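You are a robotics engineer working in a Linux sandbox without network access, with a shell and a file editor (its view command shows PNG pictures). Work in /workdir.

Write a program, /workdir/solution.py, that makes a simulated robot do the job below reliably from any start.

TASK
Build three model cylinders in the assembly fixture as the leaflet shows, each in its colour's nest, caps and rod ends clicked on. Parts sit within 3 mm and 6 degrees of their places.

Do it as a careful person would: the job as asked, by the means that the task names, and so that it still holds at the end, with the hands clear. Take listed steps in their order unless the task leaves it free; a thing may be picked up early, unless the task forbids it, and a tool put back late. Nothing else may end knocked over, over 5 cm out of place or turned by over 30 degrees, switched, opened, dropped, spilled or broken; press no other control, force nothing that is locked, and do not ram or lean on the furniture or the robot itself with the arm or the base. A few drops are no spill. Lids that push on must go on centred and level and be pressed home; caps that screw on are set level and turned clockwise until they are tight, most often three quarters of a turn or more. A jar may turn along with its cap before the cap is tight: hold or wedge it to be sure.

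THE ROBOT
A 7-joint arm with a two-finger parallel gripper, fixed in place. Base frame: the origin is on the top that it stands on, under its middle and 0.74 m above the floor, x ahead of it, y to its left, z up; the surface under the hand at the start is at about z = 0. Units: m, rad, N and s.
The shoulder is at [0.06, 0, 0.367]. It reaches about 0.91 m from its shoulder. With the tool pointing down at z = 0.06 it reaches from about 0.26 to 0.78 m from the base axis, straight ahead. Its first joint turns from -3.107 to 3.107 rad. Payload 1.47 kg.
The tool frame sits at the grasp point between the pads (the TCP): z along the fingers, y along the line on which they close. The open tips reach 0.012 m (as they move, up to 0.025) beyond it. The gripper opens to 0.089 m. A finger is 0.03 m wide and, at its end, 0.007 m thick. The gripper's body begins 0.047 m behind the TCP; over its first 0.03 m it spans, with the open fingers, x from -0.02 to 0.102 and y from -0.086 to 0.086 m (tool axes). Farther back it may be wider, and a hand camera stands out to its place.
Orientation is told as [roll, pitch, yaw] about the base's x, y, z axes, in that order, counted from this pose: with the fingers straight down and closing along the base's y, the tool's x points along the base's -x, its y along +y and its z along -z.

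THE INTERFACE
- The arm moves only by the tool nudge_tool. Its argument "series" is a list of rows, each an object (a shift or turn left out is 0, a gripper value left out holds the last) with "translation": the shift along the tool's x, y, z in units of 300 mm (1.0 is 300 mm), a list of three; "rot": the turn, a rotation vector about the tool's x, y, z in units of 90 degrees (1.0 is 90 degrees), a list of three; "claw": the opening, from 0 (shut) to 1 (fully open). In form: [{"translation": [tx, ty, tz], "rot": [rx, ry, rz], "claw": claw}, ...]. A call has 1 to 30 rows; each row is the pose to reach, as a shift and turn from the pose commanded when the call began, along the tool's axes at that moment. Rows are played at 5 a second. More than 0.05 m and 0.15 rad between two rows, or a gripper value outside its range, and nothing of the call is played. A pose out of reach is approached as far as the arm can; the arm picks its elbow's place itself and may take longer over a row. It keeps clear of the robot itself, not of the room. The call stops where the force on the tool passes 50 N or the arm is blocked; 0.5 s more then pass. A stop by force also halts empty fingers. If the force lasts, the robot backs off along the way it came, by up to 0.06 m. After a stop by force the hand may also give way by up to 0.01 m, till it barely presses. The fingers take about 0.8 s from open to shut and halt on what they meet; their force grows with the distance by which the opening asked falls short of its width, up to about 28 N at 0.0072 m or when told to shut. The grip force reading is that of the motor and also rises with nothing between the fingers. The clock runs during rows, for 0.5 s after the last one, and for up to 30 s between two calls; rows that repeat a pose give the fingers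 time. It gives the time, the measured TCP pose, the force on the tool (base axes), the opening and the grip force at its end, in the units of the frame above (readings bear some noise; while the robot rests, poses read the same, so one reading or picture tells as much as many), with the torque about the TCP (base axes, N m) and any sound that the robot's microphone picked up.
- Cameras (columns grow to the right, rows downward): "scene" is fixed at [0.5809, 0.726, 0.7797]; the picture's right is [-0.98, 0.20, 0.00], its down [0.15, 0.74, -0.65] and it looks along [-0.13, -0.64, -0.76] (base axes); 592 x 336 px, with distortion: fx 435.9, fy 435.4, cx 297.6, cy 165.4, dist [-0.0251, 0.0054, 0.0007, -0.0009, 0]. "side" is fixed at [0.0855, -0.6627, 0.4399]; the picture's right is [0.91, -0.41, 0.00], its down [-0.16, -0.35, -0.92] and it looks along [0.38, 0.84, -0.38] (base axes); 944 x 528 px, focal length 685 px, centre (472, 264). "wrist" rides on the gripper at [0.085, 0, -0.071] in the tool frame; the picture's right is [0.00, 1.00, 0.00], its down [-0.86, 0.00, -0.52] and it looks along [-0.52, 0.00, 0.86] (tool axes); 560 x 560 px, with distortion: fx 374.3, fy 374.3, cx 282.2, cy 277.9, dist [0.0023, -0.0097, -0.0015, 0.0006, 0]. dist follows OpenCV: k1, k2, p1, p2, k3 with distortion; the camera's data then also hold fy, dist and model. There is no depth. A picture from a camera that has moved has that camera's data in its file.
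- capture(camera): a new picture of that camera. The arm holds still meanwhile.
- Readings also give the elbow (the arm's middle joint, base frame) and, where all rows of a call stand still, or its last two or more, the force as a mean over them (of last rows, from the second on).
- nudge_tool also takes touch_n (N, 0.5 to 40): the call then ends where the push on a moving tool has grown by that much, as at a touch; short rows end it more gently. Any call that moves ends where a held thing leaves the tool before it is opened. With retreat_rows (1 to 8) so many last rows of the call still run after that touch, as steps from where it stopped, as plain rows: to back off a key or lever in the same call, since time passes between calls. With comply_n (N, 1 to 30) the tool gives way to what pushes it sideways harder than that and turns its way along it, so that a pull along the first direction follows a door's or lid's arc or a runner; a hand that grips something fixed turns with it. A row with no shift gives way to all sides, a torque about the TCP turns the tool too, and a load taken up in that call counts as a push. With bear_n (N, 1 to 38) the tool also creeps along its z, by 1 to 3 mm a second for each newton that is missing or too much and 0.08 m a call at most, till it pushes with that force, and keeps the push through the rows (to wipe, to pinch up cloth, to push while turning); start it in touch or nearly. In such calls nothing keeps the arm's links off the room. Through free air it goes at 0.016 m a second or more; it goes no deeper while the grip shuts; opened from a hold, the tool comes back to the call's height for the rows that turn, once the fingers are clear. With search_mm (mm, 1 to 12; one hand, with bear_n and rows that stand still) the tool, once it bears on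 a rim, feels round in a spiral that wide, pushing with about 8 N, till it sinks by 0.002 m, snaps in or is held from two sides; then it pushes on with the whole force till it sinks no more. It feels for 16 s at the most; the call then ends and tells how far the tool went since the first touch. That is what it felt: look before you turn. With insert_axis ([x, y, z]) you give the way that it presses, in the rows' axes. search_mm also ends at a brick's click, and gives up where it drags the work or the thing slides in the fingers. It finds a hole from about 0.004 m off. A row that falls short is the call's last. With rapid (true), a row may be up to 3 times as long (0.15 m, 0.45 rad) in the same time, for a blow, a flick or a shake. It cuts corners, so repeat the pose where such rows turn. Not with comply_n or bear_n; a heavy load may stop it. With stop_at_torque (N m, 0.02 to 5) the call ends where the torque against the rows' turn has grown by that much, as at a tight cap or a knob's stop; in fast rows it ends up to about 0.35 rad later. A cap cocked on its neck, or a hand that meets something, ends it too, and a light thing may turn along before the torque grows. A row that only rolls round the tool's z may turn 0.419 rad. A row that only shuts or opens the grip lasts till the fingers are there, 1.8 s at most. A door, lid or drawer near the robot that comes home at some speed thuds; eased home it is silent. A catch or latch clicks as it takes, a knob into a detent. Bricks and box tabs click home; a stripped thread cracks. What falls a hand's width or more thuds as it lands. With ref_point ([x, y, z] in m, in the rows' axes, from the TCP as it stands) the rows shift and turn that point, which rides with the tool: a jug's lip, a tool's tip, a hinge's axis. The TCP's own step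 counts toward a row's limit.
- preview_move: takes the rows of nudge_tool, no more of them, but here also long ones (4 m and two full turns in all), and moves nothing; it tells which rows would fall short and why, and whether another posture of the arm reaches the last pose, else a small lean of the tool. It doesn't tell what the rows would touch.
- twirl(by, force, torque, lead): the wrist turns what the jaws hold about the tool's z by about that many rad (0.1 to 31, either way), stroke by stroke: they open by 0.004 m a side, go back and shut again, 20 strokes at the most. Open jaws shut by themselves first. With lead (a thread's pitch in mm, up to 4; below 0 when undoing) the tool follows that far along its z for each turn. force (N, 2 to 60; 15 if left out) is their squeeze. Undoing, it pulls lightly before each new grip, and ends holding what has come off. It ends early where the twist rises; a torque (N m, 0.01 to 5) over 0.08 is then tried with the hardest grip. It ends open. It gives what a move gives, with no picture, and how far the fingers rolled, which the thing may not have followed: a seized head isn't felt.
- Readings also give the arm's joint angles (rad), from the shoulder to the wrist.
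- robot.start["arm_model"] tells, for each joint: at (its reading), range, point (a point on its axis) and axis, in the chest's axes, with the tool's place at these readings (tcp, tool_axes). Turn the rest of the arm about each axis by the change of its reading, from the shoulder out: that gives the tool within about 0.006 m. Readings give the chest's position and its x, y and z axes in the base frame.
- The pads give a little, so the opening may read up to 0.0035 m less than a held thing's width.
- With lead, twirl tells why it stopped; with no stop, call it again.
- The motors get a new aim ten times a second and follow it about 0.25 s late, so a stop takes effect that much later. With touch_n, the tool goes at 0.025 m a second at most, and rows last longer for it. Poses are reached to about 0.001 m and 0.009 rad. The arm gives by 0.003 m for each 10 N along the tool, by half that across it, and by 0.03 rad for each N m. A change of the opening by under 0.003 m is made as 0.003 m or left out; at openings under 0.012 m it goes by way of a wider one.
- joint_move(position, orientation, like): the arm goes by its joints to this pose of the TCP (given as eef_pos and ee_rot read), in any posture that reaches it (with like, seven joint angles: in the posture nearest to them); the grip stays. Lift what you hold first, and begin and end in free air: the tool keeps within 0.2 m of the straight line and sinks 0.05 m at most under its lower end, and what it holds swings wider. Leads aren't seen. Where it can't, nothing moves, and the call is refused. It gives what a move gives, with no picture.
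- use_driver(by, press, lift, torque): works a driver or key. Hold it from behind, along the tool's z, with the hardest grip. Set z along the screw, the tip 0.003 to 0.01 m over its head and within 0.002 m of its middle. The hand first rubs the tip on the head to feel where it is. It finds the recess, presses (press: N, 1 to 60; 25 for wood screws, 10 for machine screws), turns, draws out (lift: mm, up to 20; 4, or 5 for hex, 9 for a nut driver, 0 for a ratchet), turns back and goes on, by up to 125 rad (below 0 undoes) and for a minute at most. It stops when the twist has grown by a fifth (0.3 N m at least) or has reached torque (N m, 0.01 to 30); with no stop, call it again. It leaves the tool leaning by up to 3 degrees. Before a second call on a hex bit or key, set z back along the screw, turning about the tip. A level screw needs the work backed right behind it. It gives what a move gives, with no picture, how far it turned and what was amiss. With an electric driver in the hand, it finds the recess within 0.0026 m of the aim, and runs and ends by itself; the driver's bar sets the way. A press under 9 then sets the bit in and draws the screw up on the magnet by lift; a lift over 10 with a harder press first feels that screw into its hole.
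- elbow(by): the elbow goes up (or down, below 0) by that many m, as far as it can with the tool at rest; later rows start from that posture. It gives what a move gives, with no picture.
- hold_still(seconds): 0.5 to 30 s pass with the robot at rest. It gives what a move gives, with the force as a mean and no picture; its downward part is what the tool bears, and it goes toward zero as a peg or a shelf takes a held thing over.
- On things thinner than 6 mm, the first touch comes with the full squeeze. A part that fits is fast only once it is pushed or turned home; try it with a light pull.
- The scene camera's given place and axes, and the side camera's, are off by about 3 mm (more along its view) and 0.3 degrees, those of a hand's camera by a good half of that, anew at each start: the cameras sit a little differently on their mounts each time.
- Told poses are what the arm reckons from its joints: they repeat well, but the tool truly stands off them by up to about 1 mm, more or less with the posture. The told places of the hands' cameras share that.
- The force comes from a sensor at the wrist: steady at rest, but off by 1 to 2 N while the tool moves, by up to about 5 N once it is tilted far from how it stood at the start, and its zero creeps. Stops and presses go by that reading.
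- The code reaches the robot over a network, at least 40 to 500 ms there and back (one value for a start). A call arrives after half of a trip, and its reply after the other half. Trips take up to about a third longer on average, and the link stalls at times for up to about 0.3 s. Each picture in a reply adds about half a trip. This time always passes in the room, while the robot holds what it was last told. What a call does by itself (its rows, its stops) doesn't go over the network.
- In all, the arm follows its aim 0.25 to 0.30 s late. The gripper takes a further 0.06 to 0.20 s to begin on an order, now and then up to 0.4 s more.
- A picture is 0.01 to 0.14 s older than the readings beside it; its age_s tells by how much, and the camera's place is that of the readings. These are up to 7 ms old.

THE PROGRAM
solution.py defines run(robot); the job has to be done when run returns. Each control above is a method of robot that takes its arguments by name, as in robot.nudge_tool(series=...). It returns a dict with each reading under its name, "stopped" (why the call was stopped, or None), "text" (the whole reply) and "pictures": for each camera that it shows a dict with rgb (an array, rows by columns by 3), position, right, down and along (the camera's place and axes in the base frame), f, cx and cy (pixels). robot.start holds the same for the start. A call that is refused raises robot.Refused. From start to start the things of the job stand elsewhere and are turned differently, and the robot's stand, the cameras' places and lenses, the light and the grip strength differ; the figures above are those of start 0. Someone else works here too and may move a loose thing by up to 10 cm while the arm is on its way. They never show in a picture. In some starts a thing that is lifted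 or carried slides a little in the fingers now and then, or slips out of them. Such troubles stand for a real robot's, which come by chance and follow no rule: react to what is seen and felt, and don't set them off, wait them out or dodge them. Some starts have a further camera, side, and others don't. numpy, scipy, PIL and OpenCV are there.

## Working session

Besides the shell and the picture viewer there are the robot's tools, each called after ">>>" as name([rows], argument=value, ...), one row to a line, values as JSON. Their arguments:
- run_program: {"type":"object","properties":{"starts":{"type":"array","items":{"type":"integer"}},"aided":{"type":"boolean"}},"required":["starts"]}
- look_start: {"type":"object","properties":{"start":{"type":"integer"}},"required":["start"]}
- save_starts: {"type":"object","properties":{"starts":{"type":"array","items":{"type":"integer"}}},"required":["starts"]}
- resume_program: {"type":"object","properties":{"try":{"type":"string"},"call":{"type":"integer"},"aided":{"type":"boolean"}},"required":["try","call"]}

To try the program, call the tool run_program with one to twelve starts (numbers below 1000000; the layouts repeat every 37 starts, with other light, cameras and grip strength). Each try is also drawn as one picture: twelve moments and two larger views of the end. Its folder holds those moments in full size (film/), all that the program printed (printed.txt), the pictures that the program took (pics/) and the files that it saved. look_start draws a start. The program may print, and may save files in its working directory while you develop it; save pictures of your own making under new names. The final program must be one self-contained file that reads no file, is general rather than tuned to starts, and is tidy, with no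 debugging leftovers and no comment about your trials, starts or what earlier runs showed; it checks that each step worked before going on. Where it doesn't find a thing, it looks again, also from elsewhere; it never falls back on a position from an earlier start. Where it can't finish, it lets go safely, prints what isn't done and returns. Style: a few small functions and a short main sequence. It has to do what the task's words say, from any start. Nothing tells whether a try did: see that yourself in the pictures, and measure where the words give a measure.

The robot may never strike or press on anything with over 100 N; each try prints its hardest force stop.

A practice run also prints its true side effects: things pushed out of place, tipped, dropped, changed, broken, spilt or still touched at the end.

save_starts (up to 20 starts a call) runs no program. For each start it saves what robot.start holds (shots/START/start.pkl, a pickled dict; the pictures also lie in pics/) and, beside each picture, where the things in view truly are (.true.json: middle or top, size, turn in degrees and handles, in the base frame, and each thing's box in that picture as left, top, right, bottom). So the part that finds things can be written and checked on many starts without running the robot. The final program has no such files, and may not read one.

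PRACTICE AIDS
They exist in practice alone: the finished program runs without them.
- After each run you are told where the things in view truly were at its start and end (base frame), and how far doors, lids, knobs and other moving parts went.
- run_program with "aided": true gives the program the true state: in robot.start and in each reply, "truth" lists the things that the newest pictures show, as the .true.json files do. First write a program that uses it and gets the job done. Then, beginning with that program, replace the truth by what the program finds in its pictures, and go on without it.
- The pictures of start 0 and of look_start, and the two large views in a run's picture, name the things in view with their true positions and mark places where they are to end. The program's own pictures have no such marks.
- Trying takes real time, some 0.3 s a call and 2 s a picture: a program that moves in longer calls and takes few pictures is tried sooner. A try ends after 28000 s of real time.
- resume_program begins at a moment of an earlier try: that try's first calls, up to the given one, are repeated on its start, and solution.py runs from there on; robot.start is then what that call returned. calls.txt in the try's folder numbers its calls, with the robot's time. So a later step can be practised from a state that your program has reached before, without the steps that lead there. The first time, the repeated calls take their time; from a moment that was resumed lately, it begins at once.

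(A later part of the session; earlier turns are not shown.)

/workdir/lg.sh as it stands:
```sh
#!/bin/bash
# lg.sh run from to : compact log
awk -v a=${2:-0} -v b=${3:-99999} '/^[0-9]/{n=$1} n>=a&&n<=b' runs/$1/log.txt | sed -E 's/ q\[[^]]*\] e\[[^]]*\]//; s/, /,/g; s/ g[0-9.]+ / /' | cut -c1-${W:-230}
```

>>> run_program(starts=[3,4,5,6,8,9])

```text
start 3: the program ran to its end; ended at 563 s after 258 calls; force stops 0; side effects: none; picture: runs/023_start3/film.png
truly, at the start (base frame, m): red housing middle [0.268, 0.341, 0.013], turned -16.0 degrees; large piston middle [0.152, 0.299, 0.024], turned 73.0 degrees; short spring middle [0.259, 0.289, 0.006], turned 152.0 degrees; black housing middle [0.12, 0.437, 0.013], turned 32.0 degrees; small piston middle [0.359, 0.296, 0.024], turned -130.0 degrees; short spring middle [0.601, 0.139, 0.006], turned -123.0 degrees; silver housing middle [0.253, 0.108, 0.013], turned 157.0 degrees; large piston middle [0.393, 0.087, 0.024], turned -111.0 degrees; short spring middle [0.352, 0.389, 0.006], turned -161.0 degrees; blue cap middle [0.634, 0.283, 0.006], turned -51.0 degrees; rod end middle [0.564, 0.293, 0.009], turned 82.0 degrees; blue cap middle [0.576, 0.014, 0.006], turned -155.0 degrees; rod end middle [0.729, 0.085, 0.009], turned -24.0 degrees; blue cap middle [0.469, 0.309, 0.006], turned -108.0 degrees; rod end middle [0.562, 0.386, 0.009], turned -96.0 degrees
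truly, at the end (base frame, m): red housing middle [0.375, 0.223, 0.022], turned 9.0 degrees; large piston middle [0.524, 0.223, 0.037], turned 89.0 degrees; short spring middle [0.45, 0.224, 0.025], turned -162.0 degrees; black housing middle [0.45, 0.223, 0.022], turned 39.0 degrees; small piston middle [0.45, 0.223, 0.037], turned -85.0 degrees; short spring middle [0.524, 0.223, 0.025], turned -57.0 degrees; silver housing middle [0.524, 0.223, 0.022], turned -142.0 degrees; large piston middle [0.374, 0.222, 0.037], turned -36.0 degrees; short spring middle [0.375, 0.221, 0.025], turned -126.0 degrees; blue cap middle [0.375, 0.223, 0.037], turned 9.0 degrees; rod end middle [0.45, 0.223, 0.061], turned 156.0 degrees; blue cap middle [0.45, 0.223, 0.037], turned -65.0 degrees; rod end middle [0.375, 0.222, 0.062], turned 57.0 degrees; blue cap middle [0.524, 0.223, 0.038], turned -59.0 degrees; rod end middle [0.524, 0.223, 0.061], turned -45.0 degrees; leaflet middle [0.45, 0.536, 0.133], turned 0.0 degrees

start 4: the program ran to its end; ended at 578 s after 279 calls; force stops 0; side effects: none; picture: runs/023_start4/film.png
truly, at the start (base frame, m): red housing middle [0.758, 0.136, 0.013], turned 157.0 degrees; large piston middle [0.679, 0.141, 0.024], turned -174.0 degrees; short spring middle [0.552, 0.238, 0.006], turned 10.0 degrees; black housing middle [0.71, 0.238, 0.013], turned 112.0 degrees; small piston middle [0.548, 0.082, 0.024], turned 92.0 degrees; short spring middle [0.629, 0.241, 0.006], turned -99.0 degrees; silver housing middle [0.55, 0.292, 0.013], turned -96.0 degrees; large piston middle [0.653, 0.314, 0.024], turned -53.0 degrees; short spring middle [0.389, 0.447, 0.006], turned -92.0 degrees; blue cap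 middle [0.441, 0.022, 0.006], turned -72.0 degrees; rod end middle [0.37, 0.293, 0.009], turned -50.0 degrees; blue cap middle [0.464, 0.319, 0.006], turned -98.0 degrees; rod end middle [0.458, 0.378, 0.009], turned 12.0 degrees; blue cap middle [0.251, 0.103, 0.006], turned -139.0 degrees; rod end middle [0.166, 0.174, 0.009], turned 34.0 degrees; leaflet middle [0.45, -0.136, 0.133], turned -180.0 degrees
truly, at the end (base frame, m): red housing middle [0.525, 0.177, 0.022], turned -119.0 degrees; large piston middle [0.375, 0.178, 0.037], turned -99.0 degrees; short spring middle [0.375, 0.177, 0.025], turned 18.0 degrees; black housing middle [0.45, 0.177, 0.022], turned 180.0 degrees; small piston middle [0.449, 0.176, 0.037], turned 174.0 degrees; short spring middle [0.524, 0.178, 0.025], turned -23.0 degrees; silver housing middle [0.375, 0.177, 0.022], turned -35.0 degrees; large piston middle [0.525, 0.177, 0.037], turned 12.0 degrees; short spring middle [0.448, 0.175, 0.025], turned -53.0 degrees; blue cap middle [0.45, 0.177, 0.037], turned 17.0 degrees; rod end middle [0.375, 0.178, 0.062], turned 43.0 degrees; blue cap middle [0.375, 0.177, 0.037], turned -46.0 degrees; rod end middle [0.525, 0.177, 0.062], turned 57.0 degrees; blue cap middle [0.525, 0.177, 0.037], turned -77.0 degrees; rod end middle [0.449, 0.176, 0.062], turned 100.0 degrees; leaflet middle [0.45, -0.136, 0.133], turned -180.0 degrees

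start 5: the program ran to its end; ended at 532 s after 267 calls; force stops 0; side effects: none; picture: runs/023_start5/film.png
truly, at the start (base frame, m): red housing middle [0.38, 0.287, 0.013], turned -12.0 degrees; large piston middle [0.466, 0.29, 0.024], turned 35.0 degrees; short spring middle [0.733, 0.301, 0.006], turned 22.0 degrees; black housing middle [0.674, 0.386, 0.013], turned 145.0 degrees; small piston middle [0.585, 0.352, 0.024], turned 167.0 degrees; short spring middle [0.317, -0.054, 0.006], turned 114.0 degrees; silver housing middle [0.652, 0.119, 0.013], turned 4.0 degrees; large piston middle [0.465, 0.062, 0.024], turned -129.0 degrees; short spring middle [0.598, 0.186, 0.006], turned -18.0 degrees; blue cap middle [0.213, 0.142, 0.006], turned -39.0 degrees; rod end middle [0.482, -0.011, 0.009], turned 21.0 degrees; blue cap middle [0.556, 0.092, 0.006], turned 28.0 degrees; rod end middle [0.508, 0.119, 0.009], turned -172.0 degrees; blue cap middle [0.389, -0.044, 0.006], turned -22.0 degrees; rod end middle [0.387, 0.198, 0.009], turned 167.0 degrees; leaflet middle [0.716, -0.036, 0.133], turned -135.0 degrees
truly, at the end (base frame, m): red housing middle [0.529, 0.213, 0.022], turned -101.0 degrees; large piston middle [0.529, 0.213, 0.037], turned -46.0 degrees; short spring middle [0.477, 0.16, 0.025], turned -44.0 degrees; black housing middle [0.476, 0.16, 0.022], turned 99.0 degrees; small piston middle [0.476, 0.161, 0.037], turned 85.0 degrees; short spring middle [0.529, 0.212, 0.025], turned 88.0 degrees; silver housing middle [0.422, 0.107, 0.022], turned -56.0 degrees; large piston middle [0.422, 0.107, 0.037], turned 179.0 degrees; short spring middle [0.423, 0.106, 0.025], turned -47.0 degrees;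 blue cap middle [0.422, 0.107, 0.037], turned -106.0 degrees; rod end middle [0.476, 0.16, 0.061], turned -24.0 degrees; blue cap middle [0.476, 0.16, 0.037], turned -24.0 degrees; rod end middle [0.529, 0.213, 0.061], turned -173.0 degrees; blue cap middle [0.529, 0.213, 0.037], turned -59.0 degrees; rod end middle [0.423, 0.108, 0.062], turned 91.0 degrees; leaflet middle [0.716, -0.036, 0.133], turned -135.0 degrees

start 6: the program ran to its end; ended at 670 s after 306 calls; force stops 0; side effects: none; picture: runs/023_start6/film.png
truly, at the start (base frame, m): red housing middle [0.641, 0.383, 0.013], turned -92.0 degrees; large piston middle [0.602, 0.271, 0.024], turned 171.0 degrees; short spring middle [0.562, -0.015, 0.006], turned 62.0 degrees; black housing middle [0.751, 0.292, 0.013], turned 124.0 degrees; small piston middle [0.372, 0.2, 0.024], turned 28.0 degrees; short spring middle [0.265, 0.027, 0.006], turned 157.0 degrees; silver housing middle [0.439, 0.155, 0.013], turned 154.0 degrees; large piston middle [0.542, 0.216, 0.024], turned 97.0 degrees; short spring middle [0.26, 0.132, 0.006], turned 26.0 degrees; blue cap middle [0.353, 0.082, 0.006], turned -156.0 degrees; rod end middle [0.212, 0.169, 0.009], turned 47.0 degrees; blue cap middle [0.526, 0.033, 0.006], turned -31.0 degrees; rod end middle [0.238, -0.076, 0.009], turned 120.0 degrees; blue cap middle [0.472, -0.042, 0.006], turned 138.0 degrees; rod end middle [0.373, -0.1, 0.009], turned -73.0 degrees
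truly, at the end (base frame, m): red housing middle [0.493, 0.107, 0.022], turned -168.0 degrees; large piston middle [0.388, 0.001, 0.037], turned 103.0 degrees; short spring middle [0.441, 0.053, 0.025], turned 24.0 degrees; black housing middle [0.44, 0.054, 0.022], turned 54.0 degrees; small piston middle [0.44, 0.054, 0.037], turned -50.0 degrees; silver housing middle [0.388, 0.001, 0.022], turned 154.0 degrees; large piston middle [0.494, 0.107, 0.037], turned 30.0 degrees; blue cap middle [0.44, 0.054, 0.037], turned -170.0 degrees; rod end middle [0.494, 0.107, 0.062], turned -149.0 degrees; blue cap middle [0.388, 0.001, 0.037], turned -61.0 degrees; rod end middle [0.44, 0.054, 0.061], turned 95.0 degrees; blue cap middle [0.493, 0.107, 0.037], turned 100.0 degrees; rod end middle [0.388, 0.001, 0.061], turned -148.0 degrees; leaflet middle [0.679, -0.103, 0.133], turned -131.0 degrees

start 8: the program ran to its end; ended at 562 s after 271 calls; force stops 0; side effects: none; picture: runs/023_start8/film.png
truly, at the start (base frame, m): red housing middle [0.232, 0.396, 0.013], turned 115.0 degrees; large piston middle [0.196, 0.069, 0.024], turned 160.0 degrees; short spring middle [0.536, 0.153, 0.006], turned 80.0 degrees; black housing middle [0.16, 0.43, 0.013], turned 66.0 degrees; small piston middle [0.206, 0.255, 0.024], turned 74.0 degrees; short spring middle [0.646, 0.367, 0.006], turned 15.0 degrees; silver housing middle [0.328, 0.055, 0.013], turned 3.0 degrees; large piston middle [0.322, 0.289, 0.024], turned 92.0 degrees; short spring middle [0.442, 0.316, 0.006], turned 112.0 degrees; blue cap middle [0.642, 0.167, 0.006], turned -65.0 degrees; rod end middle [0.73, 0.173, 0.009], turned 70.0 degrees; blue cap middle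 [0.311, 0.136, 0.006], turned -120.0 degrees; rod end middle [0.65, -0.019, 0.009], turned -15.0 degrees; blue cap middle [0.538, 0.373, 0.006], turned 115.0 degrees; rod end middle [0.853, 0.146, 0.009], turned -3.0 degrees
truly, at the end (base frame, m): red housing middle [0.375, 0.223, 0.022], turned 153.0 degrees; large piston middle [0.375, 0.223, 0.037], turned -138.0 degrees; short spring middle [0.45, 0.222, 0.025], turned 94.0 degrees; black housing middle [0.45, 0.223, 0.022], turned 81.0 degrees; small piston middle [0.45, 0.223, 0.037], turned 105.0 degrees; silver housing middle [0.525, 0.223, 0.022], turned 79.0 degrees; large piston middle [0.525, 0.223, 0.037], turned 138.0 degrees; short spring middle [0.524, 0.221, 0.025], turned 155.0 degrees; blue cap middle [0.45, 0.223, 0.038], turned 11.0 degrees; rod end middle [0.45, 0.223, 0.062], turned 145.0 degrees; blue cap middle [0.525, 0.223, 0.037], turned -60.0 degrees; rod end middle [0.525, 0.223, 0.062], turned 74.0 degrees; blue cap middle [0.375, 0.223, 0.037], turned 169.0 degrees; rod end middle [0.375, 0.223, 0.061], turned 81.0 degrees; leaflet middle [0.45, 0.536, 0.133], turned 0.0 degrees

start 9: the program ran to its end; ended at 245 s after 128 calls; force stops 0; side effects: none; picture: runs/023_start9/film.png
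truly, at the start (base frame, m): red housing middle [0.568, -0.019, 0.013], turned -111.0 degrees; large piston middle [0.538, 0.362, 0.024], turned 34.0 degrees; short spring middle [0.623, 0.171, 0.006], turned 57.0 degrees; black housing middle [0.649, 0.371, 0.013], turned -57.0 degrees; small piston middle [0.669, 0.057, 0.024], turned 108.0 degrees; short spring middle [0.782, 0.141, 0.006], turned -141.0 degrees; silver housing middle [0.683, 0.249, 0.013], turned -111.0 degrees; large piston middle [0.761, 0.225, 0.024], turned -130.0 degrees; short spring middle [0.214, -0.204, 0.006], turned -93.0 degrees; blue cap middle [0.411, -0.122, 0.006], turned 101.0 degrees; rod end middle [0.479, -0.022, 0.009], turned 112.0 degrees; blue cap middle [0.255, -0.141, 0.006], turned 1.0 degrees; rod end middle [0.526, 0.016, 0.009], turned -124.0 degrees; blue cap middle [0.329, 0.068, 0.006], turned -29.0 degrees; rod end middle [0.39, -0.311, 0.009], turned -59.0 degrees; pressure gauge middle [0.1, -0.298, 0.026], turned -135.0 degrees
truly, at the end (base frame, m): red housing middle [0.529, 0.142, 0.022], turned -155.0 degrees; large piston middle [0.538, 0.362, 0.024], turned 34.0 degrees; short spring middle [0.623, 0.171, 0.006], turned 57.0 degrees; black housing middle [0.549, 0.068, 0.02], turned -141.0 degrees; small piston middle [0.669, 0.057, 0.024], turned 108.0 degrees; short spring middle [0.782, 0.141, 0.006], turned -141.0 degrees; silver housing middle [0.683, 0.249, 0.013], turned -111.0 degrees; large piston middle [0.761, 0.225, 0.024], turned -130.0 degrees; short spring middle [0.214, -0.204, 0.006], turned -93.0 degrees; blue cap middle [0.411, -0.122, 0.006], turned 101.0 degrees; rod end middle [0.479, -0.022, 0.009], turned 112.0 degrees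; blue cap middle [0.255, -0.141, 0.006], turned 1.0 degrees; rod end middle [0.526, 0.016, 0.009], turned -124.0 degrees; blue cap middle [0.329, 0.068, 0.006], turned -29.0 degrees; rod end middle [0.39, -0.311, 0.009], turned -59.0 degrees; leaflet middle [0.698, -0.122, 0.133], turned -135.0 degrees
Not done: the black housing can't be picked up
```

```bash
cd /workdir; python3 sm.py 023_start9; for s in 3 4 5 6 8; do echo s$s; python3 sm.py 023_start$s | grep -E 'LEFT|DROP|None' | cut -c1-200; done
```

```text
== 023_start9
 p30 p34 low 0.2 seat 0.3,0.3 0.82 @42
 p43 p48 low 17.1 low 17.1 SETDOWN p58 p66 p74 p82 p86 p94 p102 p106 p114 p122
s3
 <snap> bear F[-2.1,-1.3,24.9] LEFT@175 p175 p179 low 1.4 seat -0.5,0.2 0.90 @187
 <snap> bear F[-2.0,-0.9,24.9] LEFT@191 p191 p195 low 1.7 seat 0.3,0.2 0.93 @203
 bear F[-2.4,-1.7,24.6] LEFT@207 <snap> p207 p211 low 5.7 low 0.4 <snap> seat -0.8,1.1 0.81 @220
s4
 <snap> bear F[-3.7,-0.4,26.4] LEFT@161 p161 p165 low 1.7 seat 0.6,-0.1 0.79 @173
 <snap> bear F[-2.8,-1.7,27.0] LEFT@177 p177 p182 low 1.2 seat 0.1,-0.2 0.80 @190
 <snap> bear F[-2.7,-0.6,25.4] LEFT@194 p194 p198 low 0.7 <snap> seat -0.0,1.1 0.86 @206
s5
 <snap> bear F[-3.4,0.0,24.5] LEFT@178 p178 p182 low 1.6 seat 0.0,-0.8 0.89 @190
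 <snap> bear F[-3.7,-0.5,26.0] LEFT@194 p197 p204 low 1.5 seat -0.4,0.4 0.89 @212
 <snap> bear F[-3.6,0.7,26.0] LEFT@216 p216 p220 low 6.1 low 0.7 seat -0.3,-0.0 0.79 @229
s6
 <snap> bear F[-0.6,1.5,24.8] LEFT@178 p178 p183 low 1.2 seat 0.4,-0.4 0.91 @192
 <snap> bear F[-2.5,0.8,24.4] LEFT@196 p196 p201 low 1.1 seat -0.2,0.4 0.87 @209
 <snap> bear F[-2.2,1.4,28.6] LEFT@213 p215 p225 low 6.4 low 6.1 SETDOWN p237 p241 low 0.5 <snap> seat 1.0,0.9 0.75 @249
s8
 <snap> bear F[-2.6,-0.2,25.0] LEFT@174 p174 p178 low 1.2 <snap> seat -0.4,0.3 0.88 @186
 bear F[-2.1,-0.8,26.0] LEFT@190 p190 p194 low 1.4 seat -0.8,-0.2 0.89 @202
```

View /workdir/runs/023_start9/film.png

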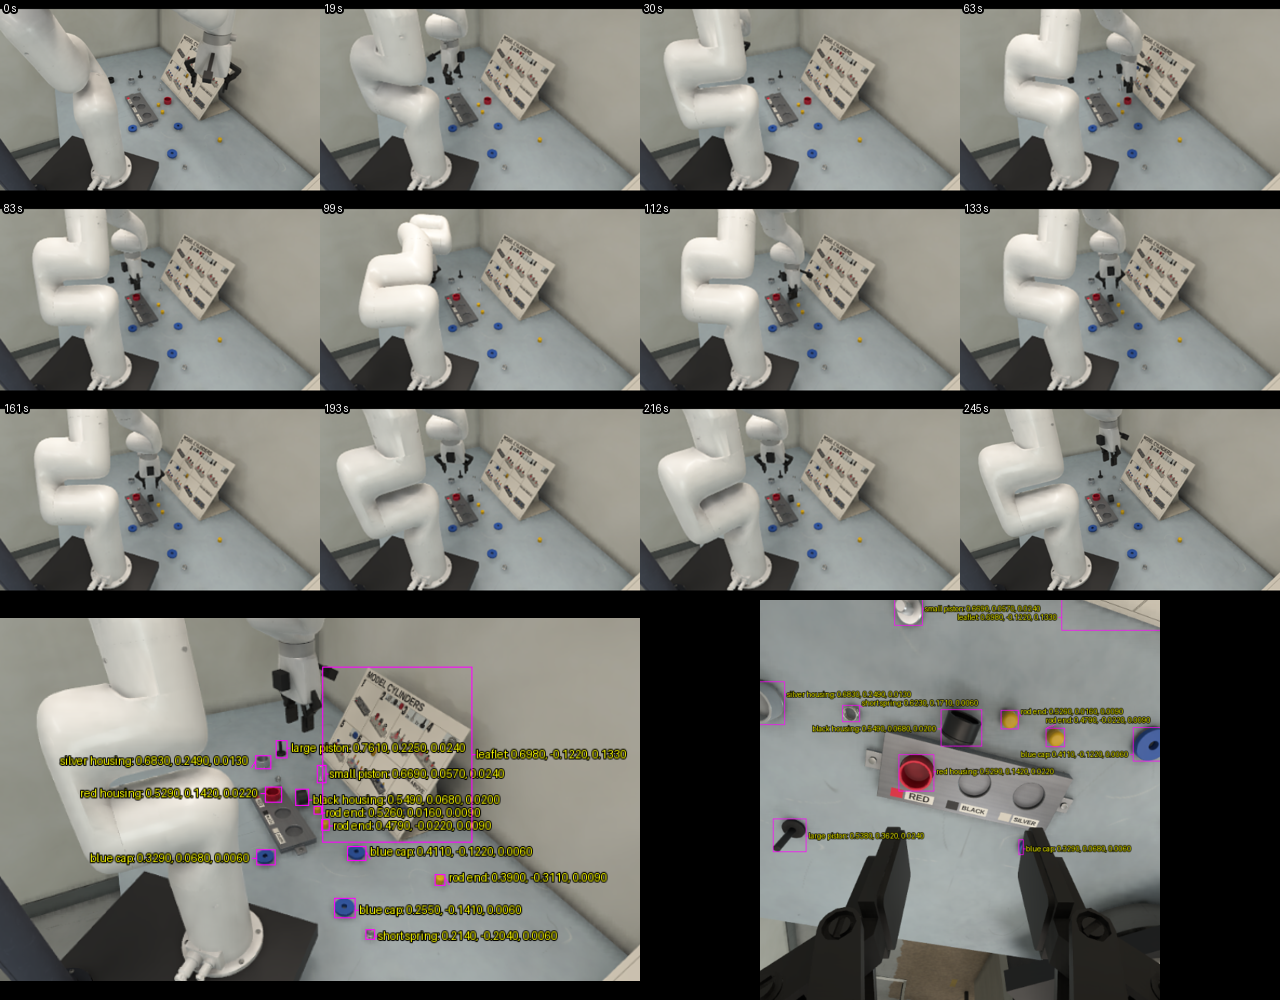

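```bash
cd /workdir; W=260 ./lg.sh 023_start9 43 72; cat t13.py
```

```text
43 preview_move #17 reaches<is_reachable<plan_grasp  every row is in reach
## plan black housing [0.649,0.3713,0.0] 0.6831 (array([0.649 ,0.3713,0.0339]),np.float64(-0.04),0) 0.005
44 t88.3 nudge move<travel<look_closely  p[0.648,0.3714,0.108] r[-0.004,-0.002,-1.619] F[-0.2,0.0,-0.5] w0.0518 
45 capture #18 look<look_closely<pick {'camera': 'wrist'} taken
46 t91.1 nudge move<look_closely<pick  p[0.6493,0.3712,0.1094] r[0.0,0.003,-2.625] F[0.1,-0.2,-0.2] w0.0518 
47 capture #19 look<look_closely<pick {'camera': 'wrist'} taken
48 preview_move #19 reaches<is_reachable<plan_grasp  every row is in reach
## plan black housing [0.6491,0.3713,0.0] 0.7362 (array([0.6491,0.3713,0.0339]),np.float64(-0.04),0) 0.005
49 t97.6 nudge move<pick<fetch {'touch_n': 6} p[0.6496,0.371,0.0337] r[0.0,0.002,-2.623] F[0.0,-0.1,0.0] w0.0518 
50 t99.3 nudge grip<pick<fetch  p[0.6497,0.3711,0.034] r[0.0,0.003,-2.623] F[0.1,-0.1,0.0] w0.04 
51 t100.5 nudge move<pick<fetch  p[0.6495,0.3713,0.061] r[0.0,0.003,-2.623] F[0.0,-0.1,-0.4] w0.04 
52 t106.6 nudge move<carry<insert  p[0.4761,0.0901,0.06] r[-0.002,0.0,2.353] F[0.1,-0.1,-0.1] w0.039 
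53 t107.8 nudge move<insert<build_in {'touch_n': 5} p[0.4761,0.09,0.0599] r[-0.002,0.0,2.353] F[-0.1,0.0,0.4] w0.039 ['stopped in row 3: the force on the tool changed by as much as was asked; the commanded pose now lies on the ro']
## lowered black housing 0.0171 [-0.0008,0.3908]
54 t109.2 nudge move<insert<build_in {'touch_n': 9} p[0.4768,0.0893,0.0599] r[0.0,0.0,2.353] F[0.0,-0.1,-0.3] w0.039 ['stopped in row 4: the force on the tool changed by as much as was asked; the commanded pose now lies on the ro']
## lowered black housing 0.0171 [0.6992,-0.3092]
55 t112.2 nudge move<carry<set_down  p[0.5601,0.0605,0.0582] r[0.004,-0.002,2.26] F[0.1,-0.2,-0.5] w0.039 
56 t114.2 nudge move<set_down<build_in {'touch_n': 4} p[0.5611,0.0609,0.0451] r[0.004,-0.002,2.262] F[0.3,-0.3,-0.4] w0.039 ['stopped in row 7: the force on the tool changed by as much as was asked; the commanded pose now lies on the ro']
57 t115.5 nudge grip<let_go<set_down  p[0.5601,0.0606,0.0451] r[0.004,-0.002,2.26] F[0.3,-0.1,-0.2] w0.0525 
58 t117.1 nudge move<let_go<set_down  p[0.5598,0.0607,0.1153] r[-0.003,0.0,2.262] F[0.2,-0.3,-0.1] w0.0525 
## plan black housing [0.5607,0.061,0.0] 2.0 (array([0.5607,0.061 ,0.0339]),np.float64(0.01),0) 0.005
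59 t118.6 nudge move<travel<look_closely  p[0.5606,0.0615,0.109] r[0.002,-0.002,2.269] F[0.2,-0.4,-0.2] w0.0525 
60 capture #20 look<look_closely<pick {'camera': 'wrist'} taken
61 t121.1 nudge move<look_closely<pick  p[0.5608,0.061,0.1095] r[0.003,0.002,-3.014] F[0.2,-0.3,-0.1] w0.0525 
62 capture #21 look<look_closely<pick {'camera': 'wrist'} taken
63 t125.3 nudge move<look_from<find_part  p[0.5017,0.1074,0.2131] r[0.002,0.206,-2.904] F[0.6,-0.2,-0.2] w0.089 
64 capture #22 look<look_from<find_part {'camera': 'wrist'} taken
65 t127.1 nudge move<look_from<find_part  p[0.5152,0.0012,0.2129] r[0.0,0.204,-3.138] F[0.2,-0.3,-0.1] w0.089 
66 capture #23 look<look_from<find_part {'camera': 'wrist'} taken
## plan black housing [0.5543,0.0677,0.0] 0.2807 (array([0.5543,0.0677,0.0339]),np.float64(-0.66),0) 0.0047
67 t132.9 nudge move<travel<look_closely  p[0.5545,0.0681,0.1084] r[-0.003,0.005,-2.67] F[0.2,-0.2,0.0] w0.0518 
68 capture #24 look<look_closely<pick {'camera': 'wrist'} taken
69 t135.4 nudge move<look_closely<pick  p[0.5545,0.0674,0.109] r[-0.002,0.002,2.613] F[0.2,-0.2,-0.2] w0.0518 
70 capture #25 look<look_closely<pick {'camera': 'wrist'} taken
71 t140.2 nudge move<look_from<find_part  p[0.4971,0.1147,0.2136] r[0.0,0.197,-2.881] F[0.3,-0.2,-0.1] w0.089 
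72 capture #26 look<look_from<find_part {'camera': 'wrist'} taken
from off import *
import sys
ims=[]; r='runs/'+sys.argv[1]
for n in map(int,sys.argv[2:]):
    im=bgr(view(r,n)); cv2.putText(im,f"{r[-6:]} {n}",(2,14),0,0.5,(255,255,0)); ims.append(cv2.resize(im,(470,470)))
while len(ims)%4 and len(ims)>4: ims.append(0*ims[0])
cv2.imwrite('pics/l.png',np.vstack([np.hstack(ims[i:i+4]) for i in range(0,len(ims),4)]))
```

```bash
cd /workdir; W=260 ./lg.sh 023_start6 213 250
```

```text
213 t483.3 nudge move<click_on<build_in  p[0.3839,0.0009,0.097] r[0.005,-0.007,2.367] F[0.4,1.1,0.3] w0.0216 ['stopped in row 3: the held thing left the tool; the commanded pose is now the measured one']
214 preview_move #52 reaches<is_reachable<plan_grasp  every row is in reach
215 preview_move #52 reaches<is_reachable<plan_grasp  every row is in reach
## plan rod end [0.2094,0.1676,0.0] 0.7471 (array([0.2094,0.1676,0.028 ]),np.float64(-0.44),0) 0.0038
216 t488.0 nudge move<travel<look_closely  p[0.2087,0.1673,0.1528] r[-0.002,0.0,-2.74] F[0.1,1.1,0.4] w0.0296 
217 t489.5 elbow raise_elbow<travel<look_closely {'by': 0.2} p[0.2089,0.1674,0.1528] r[0.0,0.0,-2.74] F[0.1,1.0,0.4] w0.0296 ['out of reach,approached as far as the arm can: row 1']
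218 capture #53 look<look_closely<pick {'camera': 'wrist'} taken
219 t491.4 nudge move<look_closely<pick  p[0.21,0.1673,0.1033] r[-0.002,-0.002,-2.74] F[0.0,1.1,0.6] w0.0296 
220 capture #54 look<look_closely<pick {'camera': 'wrist'} taken
221 preview_move #54 reaches<is_reachable<plan_grasp  every row is in reach
222 preview_move #54 reaches<is_reachable<plan_grasp  every row is in reach
223 preview_move #54 reaches<is_reachable<plan_grasp  every row is in reach
224 preview_move #54 reaches<is_reachable<plan_grasp  every row is in reach
225 preview_move #54 reaches<is_reachable<plan_grasp  every row is in reach
## plan rod end [0.2116,0.1677,0.0] 0.8095 (array([0.2116,0.1677,0.028 ]),np.float64(0.74),0) 0.0046
226 t498.1 nudge move<travel<pick  p[0.2114,0.1684,0.1031] r[0.0,0.0,-1.56] F[0.3,1.0,0.9] w0.0296 
227 t502.5 nudge move<pick<fetch {'touch_n': 6} p[0.2118,0.1676,0.028] r[0.002,-0.003,-1.562] F[0.2,1.0,0.8] w0.0296 
228 t504.0 nudge grip<pick<fetch  p[0.2117,0.1676,0.028] r[0.002,-0.003,-1.562] F[0.2,1.1,0.9] w0.0176 
229 t505.5 nudge move<pick<fetch  p[0.2112,0.1673,0.055] r[0.002,-0.003,-1.562] F[0.2,1.0,0.4] w0.0176 
230 t513.0 nudge move<carry<insert  p[0.4922,0.1075,0.0986] r[0.002,0.002,2.367] F[0.0,1.0,0.6] w0.0176 
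231 t514.8 elbow raise_elbow<carry<insert {'by': 0.2} p[0.4927,0.1078,0.0987] r[-0.002,-0.003,2.367] F[-0.2,1.0,0.4] w0.0176 ['out of reach,approached as far as the arm can: row 1']
232 t517.2 nudge move<insert<build_in {'touch_n': 5} p[0.4924,0.1083,0.0869] r[0.0,-0.003,2.367] F[0.0,1.0,0.6] w0.0176 ['stopped in row 8: the force on the tool changed by as much as was asked; the commanded pose now lies on the ro']
## lowered rod end 0.0064 [-0.0701,0.1526]
233 t519.1 nudge move<insert<build_in {'touch_n': 9} p[0.494,0.1086,0.0866] r[-0.002,0.005,2.358] F[-0.8,0.8,2.2] w0.0176 ['stopped in row 5: the force on the tool changed by as much as was asked; the commanded pose now lies on the ro']
## lowered rod end 0.0061 [1.5299,0.4526]
234 t522.1 nudge move<carry<set_down  p[0.5525,0.0561,0.0546] r[-0.002,0.0,2.225] F[-0.3,0.8,0.4] w0.0176 
235 t525.2 nudge move<set_down<build_in {'touch_n': 4} p[0.5529,0.0558,0.028] r[-0.003,0.0,2.225] F[-0.2,0.8,1.2] w0.0176 ['stopped in row 11: the force on the tool changed by as much as was asked; the commanded pose now lies on the r']
236 t526.7 nudge grip<let_go<set_down  p[0.5529,0.0558,0.028] r[-0.003,0.0,2.225] F[0.1,1.1,0.8] w0.0296 
237 t528.7 nudge move<let_go<set_down  p[0.5527,0.0555,0.1152] r[-0.002,0.0,2.225] F[0.2,1.2,0.5] w0.0296 
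## plan rod end [0.5531,0.0556,0.0] 2.0 (array([0.5531,0.0556,0.028 ]),np.float64(0.03),0) 0.005
238 t530.4 nudge move<travel<look_closely  p[0.5529,0.055,0.1032] r[0.002,-0.002,2.281] F[0.3,1.0,1.0] w0.0296 
239 capture #55 look<look_closely<pick {'camera': 'wrist'} taken
240 t533.5 nudge move<look_closely<pick  p[0.5529,0.0561,0.1032] r[0.003,0.0,-3.002] F[0.2,1.2,0.5] w0.0296 
241 capture #56 look<look_closely<pick {'camera': 'wrist'} taken
## plan rod end [0.554,0.0536,0.0] 0.7931 (array([0.554 ,0.0536,0.028 ]),np.float64(0.03),0) 0.005
242 t540.3 nudge move<pick<fetch {'touch_n': 6} p[0.554,0.0538,0.0278] r[0.002,0.0,-3.004] F[0.0,1.1,0.7] w0.0296 
243 t541.7 nudge grip<pick<fetch  p[0.5539,0.0537,0.0278] r[0.002,0.0,-3.004] F[-0.1,1.1,0.6] w0.0176 
244 t543.2 nudge move<pick<fetch  p[0.5534,0.0539,0.0547] r[0.002,0.0,-3.004] F[0.1,1.0,0.3] w0.0176 
245 t547.7 nudge move<carry<insert  p[0.493,0.1082,0.0994] r[-0.002,-0.002,2.367] F[0.1,1.0,0.4] w0.0176 
246 t550.3 nudge move<insert<build_in {'touch_n': 5} p[0.4929,0.1076,0.0809] r[-0.002,-0.002,2.367] F[-0.1,1.2,2.2] w0.0176 
## lowered rod end 0.0005 [0.3606,-0.4793]
247 t551.8 nudge grip<let_go<insert  p[0.4926,0.1078,0.0798] r[-0.002,-0.002,2.367] F[0.0,1.1,0.6] w0.0296 ['heard: snap']
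248 t553.2 nudge move<let_go<insert  p[0.4927,0.1077,0.115] r[-0.002,-0.002,2.367] F[-0.1,1.3,0.5] w0.0296 
249 capture #57 look<is_seated<build_in {'camera': 'wrist'} taken
## seated rod end [1.0059,0.8834,-0.0062] 0.7495 True
250 t555.0 nudge move<click_on<build_in  p[0.4925,0.1081,0.11] r[-0.002,-0.002,2.367] F[-0.1,1.1,0.7] w0.0 
```

```bash
cd /workdir; ls runs/023_start9/film; python3 - <<'E'
import cv2,glob,numpy as np
F=sorted(glob.glob('runs/023_start9/film/*'))
ims=[cv2.imread(f) for f in F[5:9]]
print([i.shape for i in ims])
h,w=ims[0].shape[:2]
cv2.imwrite('pics/l.png',np.hstack([cv2.resize(i[int(h*.3):int(h*.7),int(w*.38):int(w*.6)],None,fx=330/(w*.22),fy=330/(w*.22),interpolation=cv2.INTER_CUBIC) for i in ims]))
E
```

```text
00_0s.png
01_19s.png
02_30s.png
03_63s.png
04_83s.png
05_99s.png
06_112s.png
07_133s.png
08_161s.png
09_193s.png
10_216s.png
11_245s.png
[(400, 640, 3), (400, 640, 3), (400, 640, 3), (400, 640, 3)]
```

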